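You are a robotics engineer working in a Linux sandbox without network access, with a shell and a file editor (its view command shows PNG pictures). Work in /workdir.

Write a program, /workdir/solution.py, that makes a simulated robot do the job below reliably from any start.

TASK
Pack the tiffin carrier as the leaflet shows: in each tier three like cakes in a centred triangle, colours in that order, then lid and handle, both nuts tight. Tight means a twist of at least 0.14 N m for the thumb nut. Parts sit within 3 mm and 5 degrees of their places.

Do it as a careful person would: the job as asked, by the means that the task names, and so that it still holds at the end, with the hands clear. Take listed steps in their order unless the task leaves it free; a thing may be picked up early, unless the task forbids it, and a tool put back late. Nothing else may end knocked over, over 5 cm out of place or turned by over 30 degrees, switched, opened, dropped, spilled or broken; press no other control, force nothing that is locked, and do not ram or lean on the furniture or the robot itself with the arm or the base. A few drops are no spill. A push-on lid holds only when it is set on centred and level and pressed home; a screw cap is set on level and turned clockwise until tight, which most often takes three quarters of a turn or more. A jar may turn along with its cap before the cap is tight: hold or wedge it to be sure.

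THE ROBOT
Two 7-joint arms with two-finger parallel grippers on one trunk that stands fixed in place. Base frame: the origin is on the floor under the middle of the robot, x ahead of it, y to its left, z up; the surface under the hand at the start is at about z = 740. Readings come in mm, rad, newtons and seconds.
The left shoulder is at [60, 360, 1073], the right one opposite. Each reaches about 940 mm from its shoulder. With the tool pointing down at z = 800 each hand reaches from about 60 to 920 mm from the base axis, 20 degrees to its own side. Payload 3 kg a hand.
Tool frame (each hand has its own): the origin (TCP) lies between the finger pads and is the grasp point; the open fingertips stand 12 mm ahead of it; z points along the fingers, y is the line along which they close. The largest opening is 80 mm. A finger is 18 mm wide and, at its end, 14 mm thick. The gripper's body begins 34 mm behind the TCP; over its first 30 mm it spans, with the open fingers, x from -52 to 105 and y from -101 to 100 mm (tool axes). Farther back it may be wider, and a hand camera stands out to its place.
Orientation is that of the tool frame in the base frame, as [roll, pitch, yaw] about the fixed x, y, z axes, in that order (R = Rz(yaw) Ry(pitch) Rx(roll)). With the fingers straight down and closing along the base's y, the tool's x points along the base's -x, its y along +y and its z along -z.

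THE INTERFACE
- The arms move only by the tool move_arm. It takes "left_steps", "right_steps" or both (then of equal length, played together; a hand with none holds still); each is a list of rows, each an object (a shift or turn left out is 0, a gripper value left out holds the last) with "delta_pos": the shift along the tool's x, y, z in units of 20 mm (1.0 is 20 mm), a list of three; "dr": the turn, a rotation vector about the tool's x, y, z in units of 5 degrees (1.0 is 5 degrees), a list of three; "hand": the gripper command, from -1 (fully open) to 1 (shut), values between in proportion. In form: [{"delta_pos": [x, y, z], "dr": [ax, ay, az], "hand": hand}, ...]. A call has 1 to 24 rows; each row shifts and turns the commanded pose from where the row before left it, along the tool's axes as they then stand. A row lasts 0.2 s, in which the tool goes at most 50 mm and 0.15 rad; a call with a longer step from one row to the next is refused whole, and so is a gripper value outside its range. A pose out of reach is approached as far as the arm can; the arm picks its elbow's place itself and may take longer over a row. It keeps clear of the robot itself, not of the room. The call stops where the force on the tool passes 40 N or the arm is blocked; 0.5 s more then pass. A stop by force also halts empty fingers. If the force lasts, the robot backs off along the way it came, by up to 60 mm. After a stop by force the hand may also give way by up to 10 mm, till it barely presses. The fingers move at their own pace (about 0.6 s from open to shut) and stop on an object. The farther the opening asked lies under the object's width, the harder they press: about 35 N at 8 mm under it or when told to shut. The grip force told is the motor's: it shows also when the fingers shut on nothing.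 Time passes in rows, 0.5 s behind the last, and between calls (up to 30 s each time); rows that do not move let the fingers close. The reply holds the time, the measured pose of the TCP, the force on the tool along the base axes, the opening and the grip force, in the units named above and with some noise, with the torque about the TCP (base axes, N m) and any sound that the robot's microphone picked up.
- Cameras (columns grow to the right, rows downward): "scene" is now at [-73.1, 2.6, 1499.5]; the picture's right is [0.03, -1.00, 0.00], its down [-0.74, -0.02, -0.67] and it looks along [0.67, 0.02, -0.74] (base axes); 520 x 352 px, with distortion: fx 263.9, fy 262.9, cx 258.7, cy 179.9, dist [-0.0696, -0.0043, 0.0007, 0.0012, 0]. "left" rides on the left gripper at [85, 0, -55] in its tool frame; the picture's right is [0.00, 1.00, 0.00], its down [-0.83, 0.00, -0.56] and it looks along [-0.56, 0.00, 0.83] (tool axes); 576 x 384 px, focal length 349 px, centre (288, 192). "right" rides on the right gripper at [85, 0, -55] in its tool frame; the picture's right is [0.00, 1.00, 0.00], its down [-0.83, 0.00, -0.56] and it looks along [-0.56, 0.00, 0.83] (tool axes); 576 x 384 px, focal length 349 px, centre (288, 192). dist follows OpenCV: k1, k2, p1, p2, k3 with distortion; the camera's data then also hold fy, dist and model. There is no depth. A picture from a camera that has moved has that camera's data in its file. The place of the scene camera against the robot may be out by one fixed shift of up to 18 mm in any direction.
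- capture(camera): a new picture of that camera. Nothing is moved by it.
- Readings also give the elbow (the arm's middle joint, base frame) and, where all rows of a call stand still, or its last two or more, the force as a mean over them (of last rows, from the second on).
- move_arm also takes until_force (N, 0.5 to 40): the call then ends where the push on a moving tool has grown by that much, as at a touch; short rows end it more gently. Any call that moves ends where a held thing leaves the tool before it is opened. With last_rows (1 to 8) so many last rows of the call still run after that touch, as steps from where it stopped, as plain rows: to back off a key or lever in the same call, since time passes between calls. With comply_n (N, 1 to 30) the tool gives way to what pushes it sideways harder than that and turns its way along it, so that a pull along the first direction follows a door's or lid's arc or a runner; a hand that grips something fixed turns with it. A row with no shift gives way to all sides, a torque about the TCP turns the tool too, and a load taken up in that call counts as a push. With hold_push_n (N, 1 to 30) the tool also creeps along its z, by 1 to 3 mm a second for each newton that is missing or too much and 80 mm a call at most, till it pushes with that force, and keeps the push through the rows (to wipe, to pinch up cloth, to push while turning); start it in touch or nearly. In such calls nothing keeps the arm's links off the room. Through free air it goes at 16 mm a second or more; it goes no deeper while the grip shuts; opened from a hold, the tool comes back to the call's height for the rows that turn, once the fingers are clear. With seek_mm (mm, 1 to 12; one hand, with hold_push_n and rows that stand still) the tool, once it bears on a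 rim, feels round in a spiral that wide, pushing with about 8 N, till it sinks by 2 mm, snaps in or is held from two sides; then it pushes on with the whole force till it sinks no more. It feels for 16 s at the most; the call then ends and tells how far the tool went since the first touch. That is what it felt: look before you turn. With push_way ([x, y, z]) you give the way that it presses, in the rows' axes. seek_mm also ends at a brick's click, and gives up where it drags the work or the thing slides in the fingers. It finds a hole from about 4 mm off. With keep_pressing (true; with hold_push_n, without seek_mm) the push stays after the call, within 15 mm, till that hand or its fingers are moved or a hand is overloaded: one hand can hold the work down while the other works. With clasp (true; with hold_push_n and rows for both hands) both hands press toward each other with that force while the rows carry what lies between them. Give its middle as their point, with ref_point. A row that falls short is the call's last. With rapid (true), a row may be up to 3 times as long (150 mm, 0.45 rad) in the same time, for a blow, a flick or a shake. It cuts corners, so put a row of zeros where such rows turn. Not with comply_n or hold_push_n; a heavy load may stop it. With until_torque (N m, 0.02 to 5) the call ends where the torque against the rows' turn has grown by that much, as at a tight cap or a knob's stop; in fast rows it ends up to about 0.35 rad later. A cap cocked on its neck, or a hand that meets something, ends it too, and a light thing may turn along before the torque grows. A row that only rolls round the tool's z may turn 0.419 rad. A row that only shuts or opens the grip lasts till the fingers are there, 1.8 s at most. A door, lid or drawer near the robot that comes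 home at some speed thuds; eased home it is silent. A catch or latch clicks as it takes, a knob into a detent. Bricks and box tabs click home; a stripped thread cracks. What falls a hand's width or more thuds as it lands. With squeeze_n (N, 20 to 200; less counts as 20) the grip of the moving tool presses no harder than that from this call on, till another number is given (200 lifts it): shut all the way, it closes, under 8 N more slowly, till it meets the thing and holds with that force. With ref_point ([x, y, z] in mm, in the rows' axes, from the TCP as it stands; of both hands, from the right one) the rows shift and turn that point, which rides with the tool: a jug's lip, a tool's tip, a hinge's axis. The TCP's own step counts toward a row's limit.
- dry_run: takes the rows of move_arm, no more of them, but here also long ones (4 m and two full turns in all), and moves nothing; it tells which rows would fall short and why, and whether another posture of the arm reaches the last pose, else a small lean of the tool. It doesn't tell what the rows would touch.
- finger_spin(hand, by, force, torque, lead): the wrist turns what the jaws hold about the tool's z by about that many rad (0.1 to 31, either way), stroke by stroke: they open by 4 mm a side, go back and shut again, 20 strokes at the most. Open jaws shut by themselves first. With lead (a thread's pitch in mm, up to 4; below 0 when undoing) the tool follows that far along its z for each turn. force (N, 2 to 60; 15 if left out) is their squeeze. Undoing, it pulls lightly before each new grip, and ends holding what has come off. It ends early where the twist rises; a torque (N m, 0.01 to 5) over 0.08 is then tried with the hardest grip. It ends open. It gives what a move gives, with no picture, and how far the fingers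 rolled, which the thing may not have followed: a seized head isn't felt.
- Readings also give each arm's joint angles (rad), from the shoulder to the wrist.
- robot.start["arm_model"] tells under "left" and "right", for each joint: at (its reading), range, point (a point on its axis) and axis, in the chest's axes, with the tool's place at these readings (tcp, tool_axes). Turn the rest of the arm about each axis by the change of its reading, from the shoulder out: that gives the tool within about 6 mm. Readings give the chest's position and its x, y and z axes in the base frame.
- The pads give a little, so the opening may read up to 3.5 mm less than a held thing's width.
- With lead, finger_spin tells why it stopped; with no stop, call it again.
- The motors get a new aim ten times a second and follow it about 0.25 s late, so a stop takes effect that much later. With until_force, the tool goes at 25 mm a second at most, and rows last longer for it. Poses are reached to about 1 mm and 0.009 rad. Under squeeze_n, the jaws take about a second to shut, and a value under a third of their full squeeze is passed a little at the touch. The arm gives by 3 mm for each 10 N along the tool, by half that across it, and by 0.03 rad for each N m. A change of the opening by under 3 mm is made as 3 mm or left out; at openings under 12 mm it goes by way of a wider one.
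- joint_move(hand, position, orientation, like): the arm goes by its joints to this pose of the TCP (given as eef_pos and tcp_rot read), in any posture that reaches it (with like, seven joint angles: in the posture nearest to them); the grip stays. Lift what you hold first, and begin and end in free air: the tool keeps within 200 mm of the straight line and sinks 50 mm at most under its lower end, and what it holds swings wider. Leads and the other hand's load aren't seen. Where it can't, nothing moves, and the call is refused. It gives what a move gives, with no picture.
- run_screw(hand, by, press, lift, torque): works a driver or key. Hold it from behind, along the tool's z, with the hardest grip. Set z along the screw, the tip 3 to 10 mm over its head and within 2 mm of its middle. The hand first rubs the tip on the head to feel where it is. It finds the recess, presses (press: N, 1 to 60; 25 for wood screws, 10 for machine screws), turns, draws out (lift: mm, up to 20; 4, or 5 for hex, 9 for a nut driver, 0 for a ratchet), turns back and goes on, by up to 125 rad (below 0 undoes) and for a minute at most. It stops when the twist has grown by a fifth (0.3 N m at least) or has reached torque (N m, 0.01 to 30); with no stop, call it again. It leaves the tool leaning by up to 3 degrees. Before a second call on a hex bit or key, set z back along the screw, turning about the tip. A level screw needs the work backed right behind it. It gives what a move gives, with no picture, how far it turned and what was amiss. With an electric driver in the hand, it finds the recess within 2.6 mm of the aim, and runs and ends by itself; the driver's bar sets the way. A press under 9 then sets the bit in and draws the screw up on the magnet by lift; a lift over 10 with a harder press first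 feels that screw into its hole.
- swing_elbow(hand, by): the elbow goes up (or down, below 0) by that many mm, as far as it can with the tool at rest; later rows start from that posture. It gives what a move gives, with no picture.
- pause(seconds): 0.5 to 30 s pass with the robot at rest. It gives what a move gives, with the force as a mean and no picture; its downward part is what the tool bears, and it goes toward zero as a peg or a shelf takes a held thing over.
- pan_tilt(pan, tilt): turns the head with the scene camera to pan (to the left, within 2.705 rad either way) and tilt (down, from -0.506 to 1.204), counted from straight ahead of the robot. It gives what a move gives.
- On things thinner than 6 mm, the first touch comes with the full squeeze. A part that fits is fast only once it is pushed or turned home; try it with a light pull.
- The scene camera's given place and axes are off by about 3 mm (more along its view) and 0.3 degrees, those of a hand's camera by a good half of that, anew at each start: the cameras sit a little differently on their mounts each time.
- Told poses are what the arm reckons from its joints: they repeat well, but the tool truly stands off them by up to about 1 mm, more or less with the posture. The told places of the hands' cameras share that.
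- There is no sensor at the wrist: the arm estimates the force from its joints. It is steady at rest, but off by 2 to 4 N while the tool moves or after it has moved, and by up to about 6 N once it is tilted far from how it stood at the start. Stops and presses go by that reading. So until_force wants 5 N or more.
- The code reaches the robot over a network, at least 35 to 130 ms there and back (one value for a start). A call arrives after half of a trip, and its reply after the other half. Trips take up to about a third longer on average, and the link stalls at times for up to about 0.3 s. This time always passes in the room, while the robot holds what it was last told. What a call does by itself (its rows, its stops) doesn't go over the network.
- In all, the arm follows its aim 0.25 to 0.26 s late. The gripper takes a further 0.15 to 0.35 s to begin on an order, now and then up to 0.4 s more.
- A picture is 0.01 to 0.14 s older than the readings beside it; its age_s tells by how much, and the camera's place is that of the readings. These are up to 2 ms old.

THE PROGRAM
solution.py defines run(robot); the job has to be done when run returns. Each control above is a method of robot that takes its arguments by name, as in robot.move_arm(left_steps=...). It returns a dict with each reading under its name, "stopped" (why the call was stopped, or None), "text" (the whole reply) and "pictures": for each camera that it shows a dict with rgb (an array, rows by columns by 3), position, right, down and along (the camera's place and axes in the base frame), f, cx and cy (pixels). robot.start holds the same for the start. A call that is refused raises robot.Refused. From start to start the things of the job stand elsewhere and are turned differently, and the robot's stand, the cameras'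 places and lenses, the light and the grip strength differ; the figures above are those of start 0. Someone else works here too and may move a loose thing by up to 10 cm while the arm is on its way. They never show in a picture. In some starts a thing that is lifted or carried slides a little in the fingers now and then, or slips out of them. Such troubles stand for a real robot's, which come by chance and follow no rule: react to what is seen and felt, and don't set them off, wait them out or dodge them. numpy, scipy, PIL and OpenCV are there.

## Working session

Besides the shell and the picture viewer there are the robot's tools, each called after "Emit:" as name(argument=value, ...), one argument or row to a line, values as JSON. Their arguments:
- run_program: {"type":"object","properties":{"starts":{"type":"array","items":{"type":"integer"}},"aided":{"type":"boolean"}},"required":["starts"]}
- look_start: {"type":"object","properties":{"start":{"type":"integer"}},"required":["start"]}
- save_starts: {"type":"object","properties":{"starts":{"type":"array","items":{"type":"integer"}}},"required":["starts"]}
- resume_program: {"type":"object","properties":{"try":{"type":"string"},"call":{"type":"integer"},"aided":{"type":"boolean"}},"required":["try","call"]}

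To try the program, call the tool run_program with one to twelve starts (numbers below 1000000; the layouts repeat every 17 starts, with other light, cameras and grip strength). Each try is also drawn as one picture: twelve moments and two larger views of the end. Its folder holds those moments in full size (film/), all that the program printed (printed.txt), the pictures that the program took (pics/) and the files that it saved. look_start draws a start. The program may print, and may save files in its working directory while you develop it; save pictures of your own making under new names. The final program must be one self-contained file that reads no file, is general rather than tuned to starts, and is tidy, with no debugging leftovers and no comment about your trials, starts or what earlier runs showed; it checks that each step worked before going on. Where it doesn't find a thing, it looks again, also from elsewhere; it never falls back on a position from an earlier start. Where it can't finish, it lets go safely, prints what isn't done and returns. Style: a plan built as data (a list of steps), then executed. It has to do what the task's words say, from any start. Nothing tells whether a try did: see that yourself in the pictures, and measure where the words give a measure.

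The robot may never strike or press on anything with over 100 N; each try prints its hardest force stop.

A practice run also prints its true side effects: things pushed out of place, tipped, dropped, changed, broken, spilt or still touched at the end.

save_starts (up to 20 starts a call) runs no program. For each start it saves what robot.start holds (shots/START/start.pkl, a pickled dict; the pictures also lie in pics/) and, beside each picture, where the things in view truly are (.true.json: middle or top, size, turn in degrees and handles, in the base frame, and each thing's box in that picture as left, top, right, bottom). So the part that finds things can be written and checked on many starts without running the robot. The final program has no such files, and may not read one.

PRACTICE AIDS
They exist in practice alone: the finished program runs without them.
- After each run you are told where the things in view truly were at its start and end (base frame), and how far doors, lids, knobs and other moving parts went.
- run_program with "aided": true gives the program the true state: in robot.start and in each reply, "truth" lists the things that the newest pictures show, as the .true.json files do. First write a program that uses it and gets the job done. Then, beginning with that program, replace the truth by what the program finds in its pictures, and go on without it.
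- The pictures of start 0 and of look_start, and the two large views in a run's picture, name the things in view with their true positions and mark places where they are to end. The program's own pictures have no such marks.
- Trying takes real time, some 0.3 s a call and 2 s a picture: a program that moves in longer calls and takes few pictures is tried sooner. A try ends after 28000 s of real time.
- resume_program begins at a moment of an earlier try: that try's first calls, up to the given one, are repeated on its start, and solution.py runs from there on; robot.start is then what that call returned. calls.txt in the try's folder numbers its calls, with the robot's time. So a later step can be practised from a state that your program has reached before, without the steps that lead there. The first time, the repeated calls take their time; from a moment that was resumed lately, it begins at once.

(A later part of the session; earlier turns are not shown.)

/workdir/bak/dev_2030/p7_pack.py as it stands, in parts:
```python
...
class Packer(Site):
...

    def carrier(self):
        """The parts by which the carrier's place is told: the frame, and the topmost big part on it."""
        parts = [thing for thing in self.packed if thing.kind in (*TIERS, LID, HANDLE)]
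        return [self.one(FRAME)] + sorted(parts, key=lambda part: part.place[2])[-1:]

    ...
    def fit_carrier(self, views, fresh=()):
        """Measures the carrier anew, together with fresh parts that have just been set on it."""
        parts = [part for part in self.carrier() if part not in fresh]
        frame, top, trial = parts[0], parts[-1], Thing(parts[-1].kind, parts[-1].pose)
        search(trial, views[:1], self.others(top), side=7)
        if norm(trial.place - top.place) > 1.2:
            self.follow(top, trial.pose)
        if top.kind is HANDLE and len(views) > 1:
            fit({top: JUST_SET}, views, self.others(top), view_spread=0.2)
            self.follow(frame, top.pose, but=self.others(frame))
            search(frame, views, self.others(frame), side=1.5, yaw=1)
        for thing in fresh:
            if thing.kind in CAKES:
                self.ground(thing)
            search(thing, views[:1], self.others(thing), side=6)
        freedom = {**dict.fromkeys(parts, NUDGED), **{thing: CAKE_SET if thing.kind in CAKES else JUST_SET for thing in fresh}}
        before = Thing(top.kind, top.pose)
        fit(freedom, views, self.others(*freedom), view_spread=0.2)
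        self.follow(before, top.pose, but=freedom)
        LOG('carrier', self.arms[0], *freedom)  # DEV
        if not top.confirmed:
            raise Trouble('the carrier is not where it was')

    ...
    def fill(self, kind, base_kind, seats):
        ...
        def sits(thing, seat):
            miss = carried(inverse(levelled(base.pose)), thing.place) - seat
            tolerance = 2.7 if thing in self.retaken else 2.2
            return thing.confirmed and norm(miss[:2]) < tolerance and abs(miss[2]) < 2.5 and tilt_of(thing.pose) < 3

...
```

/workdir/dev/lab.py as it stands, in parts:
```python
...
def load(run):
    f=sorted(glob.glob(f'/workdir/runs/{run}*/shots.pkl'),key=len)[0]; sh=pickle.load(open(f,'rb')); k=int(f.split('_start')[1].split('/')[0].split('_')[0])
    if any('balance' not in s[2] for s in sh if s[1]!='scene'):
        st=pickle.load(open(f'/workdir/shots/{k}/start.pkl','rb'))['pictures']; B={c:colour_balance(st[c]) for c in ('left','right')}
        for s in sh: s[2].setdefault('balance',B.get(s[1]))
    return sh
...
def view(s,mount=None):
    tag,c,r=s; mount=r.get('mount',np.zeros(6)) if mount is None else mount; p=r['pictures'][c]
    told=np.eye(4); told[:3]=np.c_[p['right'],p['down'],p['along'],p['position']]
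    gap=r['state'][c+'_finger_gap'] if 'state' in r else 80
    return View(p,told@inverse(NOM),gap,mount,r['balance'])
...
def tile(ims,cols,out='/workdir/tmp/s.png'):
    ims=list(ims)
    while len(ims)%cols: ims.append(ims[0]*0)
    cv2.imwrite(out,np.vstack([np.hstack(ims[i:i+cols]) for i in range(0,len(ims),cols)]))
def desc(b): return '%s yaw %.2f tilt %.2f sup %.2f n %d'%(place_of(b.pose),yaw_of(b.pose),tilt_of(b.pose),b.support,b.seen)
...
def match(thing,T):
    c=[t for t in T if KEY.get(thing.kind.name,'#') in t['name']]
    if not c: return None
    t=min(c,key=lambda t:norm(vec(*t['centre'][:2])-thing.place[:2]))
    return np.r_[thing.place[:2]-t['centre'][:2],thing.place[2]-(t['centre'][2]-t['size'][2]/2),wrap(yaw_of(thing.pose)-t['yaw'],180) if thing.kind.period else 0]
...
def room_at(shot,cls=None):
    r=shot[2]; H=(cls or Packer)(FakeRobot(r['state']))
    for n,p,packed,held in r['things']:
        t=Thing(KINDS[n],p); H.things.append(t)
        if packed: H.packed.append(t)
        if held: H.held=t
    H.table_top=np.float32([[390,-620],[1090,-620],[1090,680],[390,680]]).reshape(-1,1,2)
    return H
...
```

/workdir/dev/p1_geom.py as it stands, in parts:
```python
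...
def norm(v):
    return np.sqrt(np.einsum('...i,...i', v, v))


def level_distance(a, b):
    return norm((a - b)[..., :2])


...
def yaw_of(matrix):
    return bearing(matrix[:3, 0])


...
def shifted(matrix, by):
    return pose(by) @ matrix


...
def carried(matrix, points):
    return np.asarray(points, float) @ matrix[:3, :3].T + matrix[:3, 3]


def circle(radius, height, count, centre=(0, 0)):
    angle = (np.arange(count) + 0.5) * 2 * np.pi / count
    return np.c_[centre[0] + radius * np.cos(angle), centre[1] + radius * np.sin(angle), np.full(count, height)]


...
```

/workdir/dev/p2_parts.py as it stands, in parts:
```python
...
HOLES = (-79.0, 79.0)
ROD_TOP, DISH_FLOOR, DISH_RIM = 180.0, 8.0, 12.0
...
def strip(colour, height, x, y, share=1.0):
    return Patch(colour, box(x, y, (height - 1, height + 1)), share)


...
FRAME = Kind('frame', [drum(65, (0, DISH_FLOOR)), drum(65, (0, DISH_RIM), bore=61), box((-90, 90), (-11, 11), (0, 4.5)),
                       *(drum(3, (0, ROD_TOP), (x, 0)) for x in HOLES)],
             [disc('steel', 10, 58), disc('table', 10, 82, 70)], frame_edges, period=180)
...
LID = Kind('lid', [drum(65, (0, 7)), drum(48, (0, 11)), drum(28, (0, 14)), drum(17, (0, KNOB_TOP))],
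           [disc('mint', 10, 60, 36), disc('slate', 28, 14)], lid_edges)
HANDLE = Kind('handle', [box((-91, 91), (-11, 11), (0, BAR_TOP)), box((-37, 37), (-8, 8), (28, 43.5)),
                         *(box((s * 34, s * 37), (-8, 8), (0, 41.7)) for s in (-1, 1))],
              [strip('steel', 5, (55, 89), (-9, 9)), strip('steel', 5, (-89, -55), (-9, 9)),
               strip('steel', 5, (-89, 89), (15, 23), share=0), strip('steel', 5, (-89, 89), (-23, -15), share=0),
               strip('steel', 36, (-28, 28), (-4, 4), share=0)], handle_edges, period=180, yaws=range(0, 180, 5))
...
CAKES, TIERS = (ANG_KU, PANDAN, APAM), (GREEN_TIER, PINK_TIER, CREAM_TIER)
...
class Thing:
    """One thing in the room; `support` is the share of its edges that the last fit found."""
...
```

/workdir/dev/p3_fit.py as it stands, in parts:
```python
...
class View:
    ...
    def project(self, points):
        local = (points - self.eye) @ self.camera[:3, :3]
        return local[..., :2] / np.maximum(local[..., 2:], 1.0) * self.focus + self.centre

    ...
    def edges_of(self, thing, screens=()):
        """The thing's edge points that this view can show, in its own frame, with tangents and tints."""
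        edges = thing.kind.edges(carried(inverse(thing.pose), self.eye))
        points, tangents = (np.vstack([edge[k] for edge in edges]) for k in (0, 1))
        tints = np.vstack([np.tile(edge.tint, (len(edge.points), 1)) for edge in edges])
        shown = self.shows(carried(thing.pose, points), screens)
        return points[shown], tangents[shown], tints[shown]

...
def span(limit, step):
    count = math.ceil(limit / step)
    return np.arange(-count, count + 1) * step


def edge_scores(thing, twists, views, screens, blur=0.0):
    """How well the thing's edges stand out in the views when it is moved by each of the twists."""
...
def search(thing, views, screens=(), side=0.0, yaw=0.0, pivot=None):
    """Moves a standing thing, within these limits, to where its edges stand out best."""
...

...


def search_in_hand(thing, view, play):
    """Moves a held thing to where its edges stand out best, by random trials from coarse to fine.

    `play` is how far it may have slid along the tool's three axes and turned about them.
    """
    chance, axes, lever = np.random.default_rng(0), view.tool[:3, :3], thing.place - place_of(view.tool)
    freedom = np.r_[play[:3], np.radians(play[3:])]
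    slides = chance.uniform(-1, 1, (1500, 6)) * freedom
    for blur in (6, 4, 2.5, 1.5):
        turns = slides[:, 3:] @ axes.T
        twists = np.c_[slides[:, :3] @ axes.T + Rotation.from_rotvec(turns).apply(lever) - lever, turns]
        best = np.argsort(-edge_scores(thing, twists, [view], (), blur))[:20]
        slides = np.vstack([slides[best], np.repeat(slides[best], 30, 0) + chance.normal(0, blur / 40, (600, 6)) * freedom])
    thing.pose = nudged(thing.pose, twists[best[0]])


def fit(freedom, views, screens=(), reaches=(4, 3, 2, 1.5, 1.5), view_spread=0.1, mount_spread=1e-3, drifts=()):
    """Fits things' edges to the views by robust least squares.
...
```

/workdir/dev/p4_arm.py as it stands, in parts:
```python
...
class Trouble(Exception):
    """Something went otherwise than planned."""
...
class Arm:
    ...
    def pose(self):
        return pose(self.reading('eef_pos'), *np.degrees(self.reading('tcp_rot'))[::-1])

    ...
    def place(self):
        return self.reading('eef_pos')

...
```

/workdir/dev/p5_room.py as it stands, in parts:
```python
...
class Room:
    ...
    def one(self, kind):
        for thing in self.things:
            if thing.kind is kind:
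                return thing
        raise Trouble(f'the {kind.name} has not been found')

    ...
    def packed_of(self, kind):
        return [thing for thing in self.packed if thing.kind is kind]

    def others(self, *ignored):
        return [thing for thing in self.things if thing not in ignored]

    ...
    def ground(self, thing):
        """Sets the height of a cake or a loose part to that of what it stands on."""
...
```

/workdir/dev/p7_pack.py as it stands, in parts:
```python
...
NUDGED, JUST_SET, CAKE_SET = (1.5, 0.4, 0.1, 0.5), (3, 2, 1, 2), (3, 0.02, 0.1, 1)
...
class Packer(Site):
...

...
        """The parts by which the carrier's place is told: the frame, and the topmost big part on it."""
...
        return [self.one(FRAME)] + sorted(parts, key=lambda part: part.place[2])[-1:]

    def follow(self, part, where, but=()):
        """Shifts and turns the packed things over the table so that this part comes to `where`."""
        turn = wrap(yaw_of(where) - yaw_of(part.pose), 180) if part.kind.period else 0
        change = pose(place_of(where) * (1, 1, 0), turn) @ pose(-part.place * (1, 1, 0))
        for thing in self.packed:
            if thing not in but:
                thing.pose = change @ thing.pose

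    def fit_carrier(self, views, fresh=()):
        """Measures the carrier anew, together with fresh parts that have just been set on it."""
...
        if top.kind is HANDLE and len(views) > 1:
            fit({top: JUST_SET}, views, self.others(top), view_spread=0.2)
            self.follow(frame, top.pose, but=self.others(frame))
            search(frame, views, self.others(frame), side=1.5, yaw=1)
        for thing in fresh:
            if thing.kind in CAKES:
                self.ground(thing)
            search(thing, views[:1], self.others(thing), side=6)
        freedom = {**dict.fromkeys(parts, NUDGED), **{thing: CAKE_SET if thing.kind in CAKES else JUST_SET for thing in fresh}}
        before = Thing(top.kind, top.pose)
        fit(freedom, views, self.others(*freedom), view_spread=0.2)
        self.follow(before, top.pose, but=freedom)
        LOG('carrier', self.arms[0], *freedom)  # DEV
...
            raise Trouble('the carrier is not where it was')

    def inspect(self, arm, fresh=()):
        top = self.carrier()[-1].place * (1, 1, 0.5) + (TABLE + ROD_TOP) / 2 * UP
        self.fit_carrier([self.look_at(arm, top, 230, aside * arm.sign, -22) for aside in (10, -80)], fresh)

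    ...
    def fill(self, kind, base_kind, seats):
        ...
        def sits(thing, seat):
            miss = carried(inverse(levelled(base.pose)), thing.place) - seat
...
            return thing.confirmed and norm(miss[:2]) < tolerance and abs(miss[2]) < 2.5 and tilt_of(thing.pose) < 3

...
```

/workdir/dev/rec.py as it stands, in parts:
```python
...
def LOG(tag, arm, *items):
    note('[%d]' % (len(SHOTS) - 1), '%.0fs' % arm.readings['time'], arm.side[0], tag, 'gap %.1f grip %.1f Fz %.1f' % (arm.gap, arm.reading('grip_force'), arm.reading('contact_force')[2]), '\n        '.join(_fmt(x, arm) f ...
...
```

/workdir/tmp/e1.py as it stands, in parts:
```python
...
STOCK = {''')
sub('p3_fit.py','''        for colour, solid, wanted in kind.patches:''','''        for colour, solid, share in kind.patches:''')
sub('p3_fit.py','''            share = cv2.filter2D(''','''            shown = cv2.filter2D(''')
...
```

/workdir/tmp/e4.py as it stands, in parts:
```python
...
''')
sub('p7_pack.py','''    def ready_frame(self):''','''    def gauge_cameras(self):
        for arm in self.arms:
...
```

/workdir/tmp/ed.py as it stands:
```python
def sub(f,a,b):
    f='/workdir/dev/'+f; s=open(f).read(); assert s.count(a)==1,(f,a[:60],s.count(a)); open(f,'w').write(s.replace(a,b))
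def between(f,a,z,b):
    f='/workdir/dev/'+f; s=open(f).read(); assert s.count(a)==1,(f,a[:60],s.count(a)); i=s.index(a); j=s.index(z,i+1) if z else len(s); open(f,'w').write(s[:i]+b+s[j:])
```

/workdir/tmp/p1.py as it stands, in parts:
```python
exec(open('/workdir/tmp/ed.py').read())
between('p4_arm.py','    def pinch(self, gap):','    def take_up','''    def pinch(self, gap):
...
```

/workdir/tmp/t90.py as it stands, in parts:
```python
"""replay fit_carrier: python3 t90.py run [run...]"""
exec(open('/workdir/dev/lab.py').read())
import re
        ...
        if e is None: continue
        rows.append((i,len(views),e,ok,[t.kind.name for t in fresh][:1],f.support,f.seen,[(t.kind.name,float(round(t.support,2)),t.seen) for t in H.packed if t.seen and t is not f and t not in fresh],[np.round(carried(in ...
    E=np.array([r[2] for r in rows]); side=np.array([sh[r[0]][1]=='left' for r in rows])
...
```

```bash
cd /workdir; grep -c "" dev/p7_pack.py; cat > tmp/e.py <<'EOF'
exec(open('/workdir/tmp/ed.py').read())
between('p7_pack.py','    def carrier(self):','    def follow(self, part','''    def carrier(self, *ignored):
        """The parts by which the carrier's place is told: the frame, and the topmost big part on it."""
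        parts = [thing for thing in self.packed if thing.kind in (*TIERS, LID, HANDLE) and thing not in ignored]
        return [self.one(FRAME)] + sorted(parts, key=lambda part: part.place[2])[-1:]

''')
between('p7_pack.py','    def fit_carrier(self','    def inspect(self','''    def fit_carrier(self, views, fresh=()):
        """Measures the carrier anew, together with fresh parts that have just been set on it."""
        parts = self.carrier(*fresh)
        frame, top = parts[0], parts[-1]
        if level_distance(frame.place, top.place) > (4 if top.kind is LID else 2.5):
            # The rods pass through the stack, so the frame, which shows far less, cannot stand beside it.
            self.follow(frame, pose(top.place, yaw_of(frame.pose)), but=self.others(frame))
        shift = common_shift(parts, views[0], self.things, side=7)
        if norm(shift) > 1.2:
            self.follow(top, shifted(top.pose, shift))
        if top.kind is HANDLE and len(views) > 1:
            fit({top: JUST_SET}, views, self.others(top), view_spread=0.2)
            self.follow(frame, top.pose, but=self.others(frame))
            search(frame, views, self.others(frame), side=1.5, yaw=1)
        for thing in fresh:
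            if thing.kind in CAKES:
                self.ground(thing)
            search(thing, views[:1], self.others(thing), side=6)
        freedom = {**dict.fromkeys(parts, NUDGED), **{thing: CAKE_SET if thing.kind in CAKES else JUST_SET for thing in fresh}}
        before = Thing(top.kind, top.pose)
        fit(freedom, views, self.others(*freedom), view_spread=0.2)
        self.follow(before, top.pose, but=freedom)
        LOG('carrier', self.arms[0], *freedom)  # DEV
        if not max(parts, key=lambda part: part.seen).confirmed:
            raise Trouble('the carrier is not where it was')

''')
sub('p3_fit.py','def search_in_hand(','''def common_shift(things, view, screens, side):
    """The shift over the table, up to `side`, that makes the edges of all these things stand out best."""
    twists = np.array([(x, y, 0, 0, 0, 0) for x, y in itertools.product(span(side, side / 10), repeat=2)])
    return twists[sum(edge_scores(thing, twists, [view], screens) for thing in things).argmax(), :3]


def search_in_hand(''')
sub('p7_pack.py','''            tolerance = 2.7 if thing in self.retaken else 2.2
''','''            tolerance = 4.5 if kind.period else 2.7 if thing in self.retaken else 2.2
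''')
EOF
python3 tmp/e.py; sed -i 's/E\[side==s,:2\]-=np.median(E\[side==s,:2\],0)/E[side==s,:2]-=np.median(E[side==s,:2][:12],0)/; s/round(t.support,2)/float(round(t.support,2))/' tmp/t90.py; (V=1 python3 tmp/t90.py 059_start28 | cut -c1-150 | head -70) 
```

```text
298
059_start28 116 rms 0.95 max 2.5 yaw rms 0.24
    38 2 [-0.02 -0.1   0.21 -0.27] ok ['green tier'] 0.91/488 [] [[0.6, -0.1]]
    67 2 [ 0.17  0.33 -0.06 -0.34] ok ['pink tier'] 0.82/359 [('green tier', 0.79, 76)] [[1.1, 0.7]]
    93 2 [ 0.18  0.34  0.37 -0.42] ok ['cream tier'] 0.88/374 [('pink tier', 0.82, 113)] [[0.4, 0.4]]
    117 1 [ 1.71 -0.33  0.1  -0.24] ok [] 0.95/20 [('cream tier', 0.94, 87)] []
    120 2 [ 0.18  0.39  0.19 -0.49] ok ['lid'] 0.90/375 [('cream tier', 0.36, 273)] [[0.8, 1.0]]
    128 2 [ 0.44  1.16 -0.19 -0.49] ok ['handle'] 0.79/143 [('lid', 0.88, 250)] [[0.2, 0.7]]
    136 2 [ 0.55  0.94 -0.31 -0.34] ok ['handle'] 0.82/146 [('lid', 0.86, 242)] [[0.9, 1.1]]
    143 1 [ 2.46  0.05 -0.63 -1.  ] ok [] 0.63/102 [('lid', 0.92, 149)] []
    145 1 [ 2.29  0.01 -0.55 -1.16] ok [] 0.65/105 [('lid', 0.9, 146)] []
    149 1 [ 2.53  0.18 -0.58 -1.08] ok [] 0.64/103 [('lid', 0.92, 149)] []
    153 1 [ 2.48  0.15 -0.58 -1.22] ok [] 0.63/100 [('lid', 0.91, 148)] []
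    341 2 [ 0.65 -1.46  0.05 -0.27] ok [] 0.88/308 [('lid', 0.93, 357)] []
    344 1 [ 1.19 -1.1  -0.19 -0.33] ok [] 0.92/146 [('lid', 0.91, 149)] []
```

```bash
cd /workdir; V=1 python3 tmp/t90.py 059_start27 059_start30 059_start31 059_start33 059_start55 058_start37 058_start38 058_start54 058_start63 2>&1 | cut -c1-150
```

```text
059_start27 46 rms 0.31 max 0.6 yaw rms 0.20
    35 2 [ 0.07  0.47 -0.13 -0.2 ] ok ['green tier'] 0.90/474 [] [[0.2, -0.4]]
    64 2 [-0.1  -0.06  0.2  -0.19] ok ['pink tier'] 0.78/376 [('green tier', 0.78, 105)] [[-0.4, 0.1]]
    93 2 [-0.14  0.16 -0.16 -0.27] ok ['cream tier'] 0.90/367 [('pink tier', 0.8, 113)] [[0.1, 0.8]]
    120 2 [ 0.07 -0.15 -0.17 -0.29] ok ['lid'] 0.86/373 [('cream tier', 0.35, 261)] [[-0.4, 0.8]]
    128 2 [-0.18  0.13 -0.35 -0.13] ok ['handle'] 0.76/217 [('lid', 0.89, 247)] [[-0.2, 0.1]]
059_start30 46 rms 0.44 max 0.9 yaw rms 0.24
    69 2 [ 0.02  0.34  0.45 -0.2 ] ok ['green tier'] 0.95/465 [] [[0.0, 0.6]]
    95 2 [-0.48 -0.19  0.82 -0.37] ok ['pink tier'] 0.85/420 [('green tier', 0.92, 85)] [[-0.8, -1.0]]
    121 2 [-0.29  0.21  1.04 -0.21] ok ['cream tier'] 0.88/313 [('pink tier', 0.8, 68)] [[0.2, 0.2]]
    145 2 [-0.17 -0.01  0.88 -0.17] ok ['lid'] 0.88/303 [('cream tier', 0.28, 209)] [[-0.5, 0.4]]
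    153 2 [ 0.05  0.29  0.74 -0.46] ok ['handle'] 0.88/160 [('lid', 0.89, 257)] [[0.2, -1.0]]
059_start31 46 rms 0.51 max 1.7 yaw rms 0.29
    49 2 [ 0.09  0.17  0.32 -0.52] ok ['green tier'] 0.95/523 [] [[1.0, -0.1]]
    77 2 [ 0.01  0.1   0.33 -0.56] ok ['pink tier'] 0.92/463 [('green tier', 0.84, 138)] [[0.8, 0.4]]
    106 2 [-0.01  0.08  0.46 -0.57] ok ['cream tier'] 0.89/391 [('pink tier', 0.9, 147)] [[-0.3, 0.3]]
    115 1 [ 1.09 -1.35  0.51 -1.13] ok [] 0.49/87 [('cream tier', 0.96, 242)] []
    130 2 [-0.16  0.12  0.16 -0.57] ok ['lid'] 0.87/381 [('cream tier', 0.37, 260)] [[-0.4, 0.6]]
    138 2 [-0.2  -0.19  0.45 -0.13] ok ['handle'] 0.85/250 [('lid', 0.91, 253)] [[0.9, 0.7]]
059_start33 60 rms 0.96 max 2.1 yaw rms 0.81
    38 2 [-0.2   0.1   0.26 -0.26] ok ['green tier'] 0.92/450 [] [[0.2, 1.6]]
    64 2 [ 0.02 -0.19  0.94 -0.22] ok ['pink tier'] 0.90/389 [('green tier', 0.65, 67)] [[0.0, 0.7]]
    93 2 [ 0.16 -0.07  0.12 -0.43] ok ['cream tier'] 0.90/322 [('pink tier', 0.77, 70)] [[-0.3, -0.1]]
    120 2 [-0.    0.09  0.23 -0.4 ] ok ['lid'] 0.91/324 [('cream tier', 0.41, 305)] [[0.1, 0.9]]
    128 2 [-0.24 -0.56  0.03 -0.3 ] ok ['handle'] 0.87/167 [('lid', 0.85, 242)] [[0.2, 0.5]]
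    135 1 [-0.16 -1.73 -0.2  -1.46] ok [] 0.76/29 [('handle', 0.75, 94)] []
    137 1 [-0.22 -1.61 -0.24 -1.45] ok [] 0.71/27 [('handle', 0.72, 91)] []
    141 1 [ 0.08 -1.92 -0.35 -1.5 ] ok [] 0.71/27 [('handle', 0.68, 85)] []
    143 1 [-0.09 -1.8  -0.4  -1.47] ok [] 0.74/28 [('handle', 0.66, 82)] []
    145 1 [-0.11 -1.77 -0.46 -1.47] ok [] 0.76/29 [('handle', 0.69, 86)] []
    176 1 [ 1.07  1.35 -0.7   1.53] ok [] 0.68/26 [('handle', 0.8, 74)] []
    180 1 [ 0.94  1.89 -0.78  1.51] ok [] 0.85/22 [('handle', 0.9, 28)] []
    182 1 [ 1.06 -1.36 -0.74  1.55] ok [] 0.50/17 [('handle', 0.88, 28)] []
059_start55 46 rms 0.54 max 2.5 yaw rms 0.24
    55 2 [ 0.26  0.09  0.28 -0.43] ok ['green tier'] 0.96/482 [] [[0.7, -0.1]]
    84 2 [-0.13 -0.32 -0.09 -0.37] ok ['pink tier'] 0.85/378 [('green tier', 0.77, 75)] [[0.4, 0.4]]
    114 2 [-0.11 -0.31  0.46 -0.43] ok ['cream tier'] 0.90/326 [('pink tier', 0.89, 78)] [[0.1, -0.3]]
    141 2 [-0.42 -0.04  0.64 -0.41] ok ['lid'] 0.88/312 [('cream tier', 0.3, 225)] [[0.3, 0.1]]
    149 2 [-0.05 -0.4   0.67 -0.43] ok ['handle'] 0.75/142 [('lid', 0.88, 255)] [[-0.2, 0.2]]
    151 2 [-1.66  1.83  0.62 -0.57] ok [] 0.73/136 [('handle', 0.95, 532)] []
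Traceback (most recent call last):
  File "/workdir/tmp/t90.py", line 26, in <module>
    print(run,len(rows),'rms %.2f'%np.sqrt((norm(E[:,:2])**2).mean()),'max %.1f'%norm(E[:,:2]).max(),'yaw rms %.2f'%E[:,3].std())
                                                 ~^^^^^^
IndexError: too many indices for array: array is 1-dimensional, but 2 were indexed
```

```bash
cd /workdir; cat > tmp/e.py <<'EOF'
exec(open('/workdir/tmp/ed.py').read())
between('p7_pack.py','    def carrier(self, *ignored):','    def follow(self, part','''    def carrier(self):
        """The parts by which the carrier's place is told: the frame, the top of the stack and the handle."""
        stack = sorted((thing for thing in self.packed if thing.kind in (*TIERS, LID)), key=lambda part: part.place[2])
        return [self.one(FRAME), *stack[-1:], *self.packed_of(HANDLE)]

''')
sub('p7_pack.py','parts = self.carrier(*fresh)','parts = [part for part in self.carrier() if part not in fresh]')
EOF
python3 tmp/e.py; V=1 python3 tmp/t90.py 059_start28 059_start33 059_start55 2>&1 | cut -c1-170; grep -n "^\[1[2-8][0-9]\]" -A1 runs/059_start33/notes.txt | grep -v "^--" | sed -n '22,100p' | cut -c1-190
```

```text
059_start28 116 rms 0.95 max 2.5 yaw rms 0.24
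    38 2 [-0.02 -0.1   0.21 -0.27] ok ['green tier'] 0.91/488 [] [[0.6, -0.1]]
    67 2 [ 0.17  0.35 -0.06 -0.34] ok ['pink tier'] 0.82/361 [] [[1.1, 0.7]]
    93 2 [ 0.18  0.34  0.38 -0.42] ok ['cream tier'] 0.89/375 [] [[0.4, 0.5]]
    117 1 [ 1.71 -0.33  0.1  -0.24] ok [] 0.95/20 [('cream tier', 0.94, 87)] []
    120 2 [ 0.14  0.37  0.19 -0.49] ok ['lid'] 0.90/375 [] [[0.8, 1.1]]
    128 2 [ 0.44  1.16 -0.19 -0.49] ok ['handle'] 0.79/143 [('lid', 0.88, 250)] [[0.2, 0.7]]
    136 2 [ 0.55  0.94 -0.31 -0.34] ok ['handle'] 0.82/146 [('lid', 0.86, 242)] [[0.9, 1.1]]
    143 1 [ 2.46  0.05 -0.63 -1.  ] ok [] 0.63/102 [('lid', 0.92, 149)] []
    145 1 [ 2.29  0.01 -0.55 -1.16] ok [] 0.65/105 [('lid', 0.9, 146)] []
    149 1 [ 2.53  0.18 -0.58 -1.08] ok [] 0.64/103 [('lid', 0.92, 149)] []
    153 1 [ 2.48  0.15 -0.58 -1.22] ok [] 0.63/100 [('lid', 0.91, 148)] []
    341 2 [ 0.65 -1.46  0.05 -0.27] ok [] 0.88/308 [('lid', 0.93, 357)] []
    344 1 [ 1.19 -1.1  -0.19 -0.33] ok [] 0.92/146 [('lid', 0.91, 149)] []
059_start33 60 rms 0.97 max 2.1 yaw rms 0.81
    38 2 [-0.19  0.1   0.26 -0.26] ok ['green tier'] 0.92/450 [] [[0.2, 1.6]]
    64 2 [ 0.03 -0.21  0.92 -0.22] ok ['pink tier'] 0.91/393 [] [[0.0, 0.7]]
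    93 2 [ 0.16 -0.07  0.12 -0.43] ok ['cream tier'] 0.90/320 [] [[-0.3, -0.1]]
    120 2 [-0.01  0.06  0.24 -0.41] ok ['lid'] 0.92/325 [] [[0.1, 0.9]]
    128 2 [-0.24 -0.56  0.03 -0.3 ] ok ['handle'] 0.87/167 [('lid', 0.85, 242)] [[0.2, 0.5]]
    135 1 [-0.16 -1.8  -0.2  -1.46] ok [] 0.76/29 [('lid', 0.76, 44), ('handle', 0.76, 94)] []
    137 1 [-0.22 -1.67 -0.24 -1.45] ok [] 0.74/28 [('lid', 0.75, 45), ('handle', 0.75, 94)] []
    139 1 [-0.16 -1.61 -0.28 -1.46] ok [] 0.74/28 [('lid', 0.78, 46), ('handle', 0.73, 69)] []
    141 1 [ 0.08 -1.95 -0.36 -1.5 ] ok [] 0.71/27 [('lid', 0.79, 48), ('handle', 0.67, 84)] []
    143 1 [-0.09 -1.86 -0.41 -1.47] ok [] 0.74/28 [('lid', 0.73, 44), ('handle', 0.65, 81)] []
    145 1 [-0.12 -1.83 -0.46 -1.47] ok [] 0.76/29 [('lid', 0.77, 46), ('handle', 0.69, 86)] []
    176 1 [ 1.05  1.31 -0.69  1.53] ok [] 0.66/25 [('lid', 0.74, 45), ('handle', 0.8, 74)] []
    180 1 [ 0.92  1.89 -0.78  1.51] ok [] 0.85/22 [('lid', 0.67, 37), ('handle', 0.9, 28)] []
    182 1 [ 1.05 -1.3  -0.75  1.55] ok [] 0.50/17 [('lid', 0.65, 36), ('handle', 0.88, 28)] []
059_start55 46 rms 0.54 max 2.5 yaw rms 0.24
    55 2 [ 0.26  0.09  0.28 -0.43] ok ['green tier'] 0.96/482 [] [[0.7, -0.1]]
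    84 2 [-0.13 -0.32 -0.09 -0.37] ok ['pink tier'] 0.85/377 [] [[0.4, 0.4]]
    114 2 [-0.11 -0.31  0.47 -0.43] ok ['cream tier'] 0.90/327 [] [[0.1, -0.3]]
    141 2 [-0.43 -0.03  0.63 -0.39] ok ['lid'] 0.88/308 [] [[0.3, 0.1]]
    149 2 [-0.05 -0.4   0.67 -0.43] ok ['handle'] 0.75/142 [('lid', 0.88, 255)] [[-0.2, 0.2]]
    151 2 [-1.68  1.86  0.61 -0.57] ok [] 0.73/136 [('lid', 0.94, 274), ('handle', 0.95, 531)] []
349:[126] 1077s l seated gap 74.0 grip 24.3 Fz -0.1 [  0.74  -0.15 163.98]
350:[128] 1097s l carrier gap 80.0 grip 0.1 Fz 0.3 frame [580.33  39.4  740.02] yaw -88.8  tilt 0.1 sup 0.75/143
351-        handle [581.73  39.44 903.66] yaw -88.8  tilt 0.7 sup 0.97/541
352:[128] 1097s l fill gap 80.0 grip 0.1 Fz 0.3 handle
353-        [[-0.0, 1.4, 163.6]]
355:[130] 1109s l carrier gap 80.0 grip 0.0 Fz -0.3 frame [582.08  39.37 740.01] yaw -89.5  tilt 0.2 sup 0.75/135
356-        handle [581.93  38.97 904.01] yaw -88.4  tilt 1.3 sup 0.96/540
357:[132] 1121s r under gap 44.0 grip 0.0 Fz -0.3 thumb nut [ 589.75 -349.59  740.  ] yaw 0.0 in hand [-0.91  0.47 66.1 ] tilt 0.0 sup 1.00/190
358-        thumb nut [ 589.65 -349.48  740.31] yaw -0.0 in hand [-0.93  0.61 65.78] tilt 0.0 sup 1.00/76
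359:[132] 1127s r taken gap 26.0 grip 23.9 Fz -0.8 thumb nut [ 589.64 -349.57  740.  ] yaw -0.0 in hand [ 0.21 -0.07 15.7 ] tilt 0.0 sup 1.00/190
360-        3.69
361:[133] 1137s r sight gap 26.0 grip 23.9 Fz -1.4 thumb nut [581.09 118.39 937.9 ] yaw 40.4 in hand [ 0.21 -0.07 15.7 ] tilt 0.2 sup 1.00/190
362-        thumb nut [580.74 118.32 938.57] yaw 40.4 in hand [ 0.27  0.29 15.03] tilt 0.2 sup 0.91/63
364:[133] 1137s l carrier gap 80.0 grip 0.1 Fz -2.0 frame [582.03  38.76 739.91] yaw -89.5  tilt 0.2 sup 0.68/26
365-        handle [581.77  39.13 903.99] yaw -88.3  tilt 1.3 sup 0.71/89
366:[133] 1139s r aligned gap 26.0 grip 24.0 Fz -0.4 [-0.09  0.33  0.14  0.04  0.21  0.13]
367:[134] 1140s r sight gap 26.0 grip 24.4 Fz -0.1 thumb nut [581.64 117.42 920.47] yaw 40.4 in hand [ 0.27  0.29 15.03] tilt 0.2 sup 1.00/190
368-        thumb nut [581.63 117.59 920.4 ] yaw 40.4 in hand [ 0.11  0.29 15.1 ] tilt 0.2 sup 0.96/66
370:[134] 1140s r engaged gap 26.0 grip 24.4 Fz -0.1 True
371-        thumb nut [581.63 117.59 920.4 ] yaw 40.4 in hand [ 0.11  0.29 15.1 ] tilt 0.2 sup 1.00/190
372:[134] 1143s r twisted gap 26.0 grip 24.5 Fz 5.5 thumb nut [582.48 117.96 920.3 ] yaw 0.5 in hand [ 0.11  0.29 15.1 ] tilt 0.2 sup 1.00/190
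373:[135] 1147s r sight gap 26.0 grip 23.8 Fz -0.8 thumb nut [580.19 117.82 934.6 ] yaw 40.7 in hand [ 0.11  0.29 15.1 ] tilt 0.1 sup 1.00/190
374-        thumb nut [580.26 117.56 934.67] yaw 40.7 in hand [ 0.37  0.23 15.03] tilt 0.1 sup 0.96/66
376:[135] 1147s l carrier gap 80.0 grip 0.0 Fz -1.0 frame [581.95  38.11 739.81] yaw -89.5  tilt 0.1 sup 0.76/29
377-        handle [581.71  39.   903.94] yaw -88.3  tilt 1.3 sup 0.75/94
378:[135] 1152s r aligned gap 26.0 grip 23.6 Fz -1.4 [ 0.44 -0.38  0.44  0.12  0.2  -0.42]
379:[136] 1154s r sight gap 26.0 grip 24.3 Fz -0.5 thumb nut [581.1  117.15 920.37] yaw 40.5 in hand [ 0.37  0.23 15.03] tilt 0.3 sup 1.00/190
380-        thumb nut [581.14 117.19 920.58] yaw 40.5 in hand [ 0.33  0.18 14.81] tilt 0.3 sup 0.93/63
382:[136] 1154s r engaged gap 26.0 grip 24.3 Fz -0.5 True
383-        thumb nut [581.14 117.19 920.58] yaw 40.5 in hand [ 0.33  0.18 14.81] tilt 0.3 sup 1.00/190
384:[136] 1157s r twisted gap 26.0 grip 23.7 Fz 5.1 thumb nut [581.69 117.32 920.48] yaw 0.7 in hand [ 0.33  0.18 14.81] tilt 0.5 sup 1.00/190
385:[137] 1161s r sight gap 26.0 grip 23.8 Fz -0.9 thumb nut [581.04 116.87 933.59] yaw 40.5 in hand [ 0.33  0.18 14.81] tilt 0.4 sup 1.00/190
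386-        thumb nut [580.77 117.08 933.5 ] yaw 40.5 in hand [ 0.11  0.45 14.91] tilt 0.3 sup 0.94/66
388:[137] 1161s l carrier gap 80.0 grip 0.1 Fz -0.9 frame [581.89  38.23 739.77] yaw -89.5  tilt 0.1 sup 0.71/27
389-        handle [582.32  39.49 903.96] yaw -87.7  tilt 1.3 sup 0.73/92
390:[137] 1164s r aligned gap 26.0 grip 23.5 Fz -1.6 [-0.1  -1.19 -0.03 -0.14  0.06 -0.24]
391:[138] 1166s r sight gap 26.0 grip 23.6 Fz -0.1 thumb nut [581.24 118.45 920.19] yaw 40.8 in hand [ 0.11  0.45 14.91] tilt 0.2 sup 1.00/190
392-        thumb nut [581.54 118.42 920.38] yaw 40.8 in hand [ 0.15  0.16 14.72] tilt 0.1 sup 0.93/63
394:[138] 1166s r engaged gap 26.0 grip 23.6 Fz -0.1 True
395-        thumb nut [581.54 118.42 920.38] yaw 40.8 in hand [ 0.15  0.16 14.72] tilt 0.1 sup 1.00/190
396:[138] 1168s r twisted gap 26.0 grip 24.1 Fz 5.2 thumb nut [582.09 118.3  920.28] yaw 0.9 in hand [ 0.15  0.16 14.72] tilt 0.3 sup 1.00/190
397:[139] 1172s r sight gap 26.0 grip 24.1 Fz -2.2 thumb nut [580.49 116.72 934.18] yaw 40.2 in hand [ 0.15  0.16 14.72] tilt 0.3 sup 1.00/190
398-        thumb nut [580.18 117.   933.98] yaw 40.2 in hand [-0.13  0.46 14.92] tilt 0.5 sup 0.93/65
400:[139] 1172s l carrier gap 80.0 grip 0.1 Fz -0.6 frame [581.94  38.3  739.72] yaw -89.5  tilt 0.1 sup 0.74/28
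401-        handle [582.07  39.48 903.92] yaw -88.0  tilt 1.3 sup 0.73/69
402:[139] 1177s r aligned gap 26.0 grip 23.4 Fz -1.8 [-0.35  0.99  0.04 -0.12 -0.03  0.15]
403:[140] 1179s r sight gap 26.0 grip 23.6 Fz -0.3 thumb nut [580.94 115.86 920.48] yaw 40.7 in hand [-0.13  0.46 14.92] tilt 0.2 sup 1.00/190
404-        thumb nut [581.12 115.17 920.14] yaw 40.7 in hand [ 0.57  0.3  15.25] tilt 0.3 sup 0.93/64
406:[140] 1179s r engaged gap 26.0 grip 23.6 Fz -0.3 True
407-        thumb nut [581.12 115.17 920.14] yaw 40.7 in hand [ 0.57  0.3  15.25] tilt 0.3 sup 1.00/190
408:[140] 1182s r twisted gap 26.0 grip 23.4 Fz 6.6 thumb nut [580.5  116.03 920.05] yaw 0.9 in hand [ 0.57  0.3  15.25] tilt 0.7 sup 1.00/190
409:[141] 1186s r sight gap 26.0 grip 24.2 Fz -1.0 thumb nut [581.2  116.34 934.44] yaw 40.3 in hand [ 0.57  0.3  15.25] tilt 0.4 sup 1.00/190
410-        thumb nut [581.31 116.11 934.88] yaw 40.3 in hand [ 0.79  0.19 14.81] tilt 0.4 sup 0.94/64
412:[141] 1186s l carrier gap 80.0 grip 0.0 Fz -0.2 frame [582.19  37.92 739.65] yaw -89.5  tilt 0.1 sup 0.71/27
413-        handle [582.01  39.09 903.82] yaw -88.2  tilt 1.2 sup 0.68/85
414:[141] 1191s r aligned gap 26.0 grip 24.2 Fz -1.7 [ 1.98 -0.3  -0.43 -0.12  0.03 -0.17]
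415:[142] 1193s r sight gap 26.0 grip 23.8 Fz -0.4 thumb nut [580.73 116.34 920.07] yaw 40.8 in hand [ 0.79  0.19 14.81] tilt 0.1 sup 1.00/190
416-        thumb nut [580.31 116.88 920.41] yaw 40.8 in hand [ 0.24  0.6  14.49] tilt 0.3 sup 0.91/63
418:[142] 1193s r engaged gap 26.0 grip 23.8 Fz -0.4 True
419-        thumb nut [580.31 116.88 920.41] yaw 40.8 in hand [ 0.24  0.6  14.49] tilt 0.3 sup 1.00/190
420:[142] 1196s r twisted gap 26.0 grip 24.3 Fz 5.8 thumb nut [580.8  117.65 920.41] yaw 0.5 in hand [ 0.24  0.6  14.49] tilt 0.6 sup 1.00/190
421:[143] 1199s r sight gap 26.0 grip 24.0 Fz -1.9 thumb nut [580.75 116.29 932.91] yaw 40.4 in hand [ 0.24  0.6  14.49] tilt 0.3 sup 1.00/190
422-        thumb nut [580.93 116.49 932.57] yaw 40.4 in hand [ 0.06  0.41 14.83] tilt 0.3 sup 0.94/66
424:[143] 1199s l carrier gap 80.0 grip 0.0 Fz 0.5 frame [582.02  38.03 739.6 ] yaw -89.5  tilt 0.1 sup 0.74/28
425-        handle [581.74  39.48 903.78] yaw -88.3  tilt 1.2 sup 0.66/82
426:[143] 1202s r aligned gap 26.0 grip 24.1 Fz -2.4 [-1.21 -0.01  0.12  0.07  0.22  0.15]
427:[144] 1203s r sight gap 26.0 grip 23.9 Fz -2.0 thumb nut [582.66 117.69 920.37] yaw 40.4 in hand [ 0.06  0.41 14.83] tilt 0.3 sup 1.00/190
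428-        thumb nut [582.56 117.68 920.29] yaw 40.4 in hand [ 0.07  0.51 14.91] tilt 0.2 sup 0.94/66
430:[144] 1203s r engaged gap 26.0 grip 23.9 Fz -2.0 True
431-        thumb nut [582.56 117.68 920.29] yaw 40.4 in hand [ 0.07  0.51 14.91] tilt 0.2 sup 1.00/190
432:[144] 1206s r twisted gap 26.0 grip 23.7 Fz 6.2 thumb nut [583.16 117.82 920.2 ] yaw 0.6 in hand [ 0.07  0.51 14.91] tilt 0.6 sup 1.00/190
433:[145] 1210s r sight gap 26.0 grip 23.7 Fz -1.4 thumb nut [581.21 117.09 933.69] yaw 40.1 in hand [ 0.07  0.51 14.91] tilt 0.4 sup 1.00/190
434-        thumb nut [581.11 117.01 933.48] yaw 40.1 in hand [ 0.15  0.6  15.12] tilt 0.5 sup 0.94/65
436:[145] 1210s l carrier gap 80.0 grip 0.0 Fz 0.4 frame [582.    38.06 739.54] yaw -89.5  tilt 0.1 sup 0.76/29
437-        handle [581.76  39.29 903.75] yaw -88.3  tilt 1.2 sup 0.70/87
439:[157] 1283s l carrier gap 80.0 grip 0.0 Fz -1.1 frame [581.81  41.19 739.48] yaw -88.7  tilt 0.1 sup 0.75/137
440-        handle [581.92  39.51 903.66] yaw -88.7  tilt 1.5 sup 0.96/537
441:[159] 1302s l carrier gap 80.0 grip 0.0 Fz 0.7 frame [581.86  40.9  739.45] yaw -88.7  tilt 0.1 sup 0.75/136
442-        handle [581.96  39.37 903.6 ] yaw -88.8  tilt 1.6 sup 0.96/540
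```

```bash
cd /workdir; cat > tmp/t91.py <<'EOF'
exec(open('/workdir/dev/lab.py').read())
sh=load(sys.argv[1]); ims=[]
for i in eval(sys.argv[2]):
    H=room_at(sh[i]); v=view(sh[i]); f=H.one(FRAME)
    T=[t for t in sh[i][2].get('truth',[]) if 'frame' in t['name']]
    print(i,sh[i][1],desc(f),[(t['centre'],t['yaw']) for t in T])
    for x in HOLES:
        tip=carried(f.pose,(x,0,ROD_TOP-6)); uv=v.project(tip)
        if not (20<uv[0]<556 and 20<uv[1]<364): continue
        h=22*v.focus/norm(tip-v.eye); z=150/h
        M=np.array([[z,0,150-z*uv[0]],[0,z,150-z*uv[1]]])
        im=cv2.warpAffine(np.clip(v.rgb[...,::-1],0,255).astype(np.uint8),M,(300,300),flags=cv2.INTER_CUBIC)
        P,_,_=v.edges_of(f,H.things)
        for u in v.project(carried(f.pose,P)): cv2.circle(im,tuple((M@np.r_[u,1]*16).astype(int)),14,(0,0,255),-1,cv2.LINE_AA,4)
        im=np.ascontiguousarray(im[::-1,::-1]); cv2.putText(im,'%d %d'%(i,x),(5,20),0,.6,(0,255,255),2); ims.append(im)
tile(ims,int(sys.argv[3]))
EOF
python3 tmp/t91.py 059_start33 "[121,122,127,128,129,130,133,135,137]" 5; grep -n "seated\|nut gap" runs/059_start33/notes.txt | tail -7 | cut -c1-170
```

```text
121 left [581.44  40.24 740.24] yaw -88.41 tilt 0.12 sup 0.00 n 0 [([582.0, 40.0, 830.0], -88.0)]
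122 left [581.44  40.24 740.24] yaw -88.41 tilt 0.12 sup 0.00 n 0 [([582.0, 40.0, 830.0], -88.0)]
127 left [581.66  40.06 739.99] yaw -88.54 tilt 0.11 sup 0.00 n 0 [([582.0, 40.0, 830.0], -88.0)]
128 left [581.66  40.06 739.99] yaw -88.54 tilt 0.11 sup 0.00 n 0 [([582.0, 40.0, 830.0], -88.0)]
129 right [580.33  39.4  740.02] yaw -88.78 tilt 0.12 sup 0.00 n 0 [([582.0, 40.0, 830.0], -88.0)]
130 right [580.33  39.4  740.02] yaw -88.78 tilt 0.12 sup 0.00 n 0 [([582.0, 40.0, 830.0], -88.0)]
133 right [582.08  39.37 740.01] yaw -89.48 tilt 0.15 sup 0.00 n 0 [([582.0, 40.0, 830.0], -88.0)]
135 right [582.03  38.76 739.91] yaw -89.47 tilt 0.15 sup 0.00 n 0 [([582.0, 40.0, 830.0], -88.0)]
137 right [581.95  38.11 739.81] yaw -89.46 tilt 0.15 sup 0.00 n 0 [([582.0, 40.0, 830.0], -88.0)]
349:[126] 1077s l seated gap 74.0 grip 24.3 Fz -0.1 [  0.74  -0.15 163.98]
459:[163] 1336s l seated gap 25.0 grip 23.9 Fz 6.6 [-78.27   0.86 176.24]
460:[165] 1352s r nut gap 44.0 grip 0.1 Fz -0.5 thumb nut [579.51 119.65 915.99] yaw -89.4 in hand [-2.   -1.29 61.61] tilt 0.1 sup 0.99/151
504:[167] 1625s r nut gap 41.0 grip 0.1 Fz -1.0 thumb nut [579.33 120.31 909.85] yaw -89.4 in hand [-1.41 -1.28 60.85] tilt 0.3 sup 0.93/142
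584:[183] 1740s l seated gap 25.2 grip 24.2 Fz 5.6 [ 80.27   0.06 176.73]
585:[185] 1753s l nut gap 44.2 grip 0.0 Fz -1.1 thumb nut [585.1  -36.31 915.97] yaw -88.5 in hand [-0.84  0.25 59.23] tilt 0.2 sup 1.00/152
629:[187] 2030s l nut gap 41.0 grip 0.1 Fz 0.1 thumb nut [583.7  -34.93 910.38] yaw -88.5 in hand [ 1.72  0.37 59.92] tilt 0.2 sup 0.97/148
```

View /workdir/tmp/s.png

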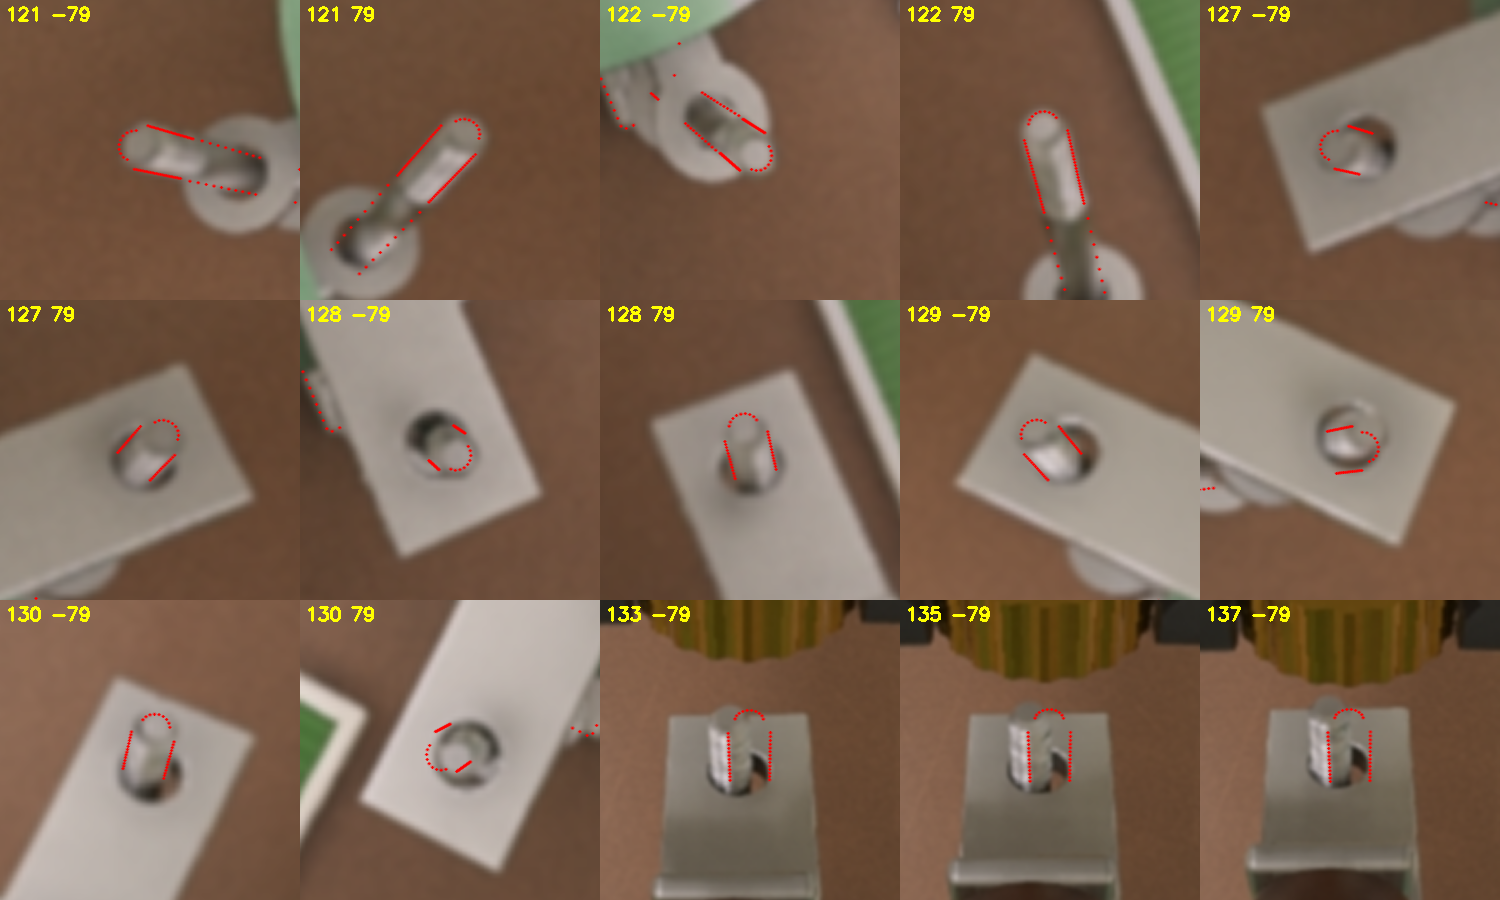

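```bash
cd /workdir; cat > tmp/t92.py <<'EOF'
import glob,re,sys
for f in sorted(glob.glob('/workdir/runs/0[4-9]*_start*/notes.txt')+glob.glob('/workdir/runs/1*_start*/notes.txt')):
    L=open(f).read().split('\n'); out=[]; n=0; kind=''
    for i,l in enumerate(L):
        if ' engaged ' in l:
            n+=1; kind=L[i+1].split('[')[0].strip()
        if (' seated ' in l or l.startswith('TROUBLE')) and n:
            out.append('%s:%d%s'%(kind[:5],n,'!' if 'TROUBLE' in l else '')); n=0
    if any('thumb' in o for o in out): print(f.split('/')[3],' '.join(out))
EOF
python3 tmp/t92.py
```

```text
041_start3 handl:1 thumb:1
044_start19 green:1 pink :1 cream:1 handl:1 thumb:1 thumb:6! thumb:6! thumb:1! thumb:1! thumb:6!
044_start22 green:1 pink :1 cream:1 handl:1 thumb:1 thumb:6! thumb:1!
044_start29 green:1 pink :1 cream:1 handl:1 thumb:1 thumb:1
045_start41 green:1 pink :1 cream:1 handl:1 thumb:1 thumb:1
052_start21 green:1 pink :1 cream:1 handl:1 thumb:1 thumb:1
052_start26 green:1 pink :1 cream:1 handl:1 thumb:1 thumb:1
052_start46 green:1 pink :1 cream:1 handl:1 thumb:1 thumb:1
055_start23 green:1 pink :1 cream:1 handl:1 thumb:1 thumb:1
055_start25 green:1 pink :1 cream:1 handl:1 thumb:1 thumb:2
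055_start34 green:1 pink :1 cream:1 handl:1 thumb:5 thumb:1
055_start39 green:1 pink :1 cream:1 handl:1 thumb:1 thumb:1
055_start58 green:1 pink :1 cream:1 handl:1 thumb:1 thumb:1
059_start27 green:1 pink :1 cream:1 handl:1 thumb:1 thumb:1
059_start30 green:1 pink :1 cream:1 handl:1 thumb:1 thumb:1
059_start31 green:1 pink :1 cream:1 handl:1 thumb:1 thumb:1
059_start32 green:1 pink :1 cream:1 handl:1 thumb:1 thumb:1
059_start33 green:1 pink :1 cream:1 handl:1 thumb:6! thumb:1 thumb:6
059_start55 green:1 pink :1 cream:1 handl:1 thumb:1 thumb:1
```

```bash
cd /workdir; cat > tmp/t93.py <<'EOF'
import glob,re,sys,numpy as np
np.set_printoptions(suppress=True,precision=1,linewidth=170)
def P(l): return np.array(re.search(r'\[([^\]]*)\] yaw',l)[1].split(),float)
def Y(l): return float(re.search(r'yaw (\S+)',l)[1])
for f in sorted(glob.glob('/workdir/runs/0[4-9]*_start*/notes.txt')):
    L=open(f).read().split('\n'); tries=[]; hole=None
    for i,l in enumerate(L):
        if ' carrier ' in l and 'handle' in L[i+1]: fr=(P(l),Y(l)); hd=(P(L[i+1]),Y(L[i+1]))
        if ' engaged ' in l and 'thumb' in L[i+1]: tries.append((l.split()[2],P(L[i+1]),fr,hd))
        if l.startswith('TROUBLE'): tries=[]
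        if re.match(r'\[\d+\] \d+s . nut gap',l) and tries:
            n=P(l); s=l.split()[2]
            def rod(p): 
                d=79*np.array([np.cos(np.radians(p[1])),np.sin(np.radians(p[1]))]); return min((p[0][:2]+d-n[:2],p[0][:2]-d-n[:2]),key=np.linalg.norm)
            print(f.split('/')[3],tries[0][0],s,'aim',[float(round(np.linalg.norm(t[1][:2]-n[:2]),1)) for t in tries],'rod0',rod(tries[0][2]),'hole0',rod(tries[0][3]),'last aim',tries[-1][1][:2]-n[:2]); tries=[]
EOF
python3 tmp/t93.py
```

```text
Traceback (most recent call last):
  File "/workdir/tmp/t93.py", line 9, in <module>
    if ' engaged ' in l and 'thumb' in L[i+1]: tries.append((l.split()[2],P(L[i+1]),fr,hd))
                                                                                    ^^
NameError: name 'fr' is not defined. Did you mean: 'f'?
```

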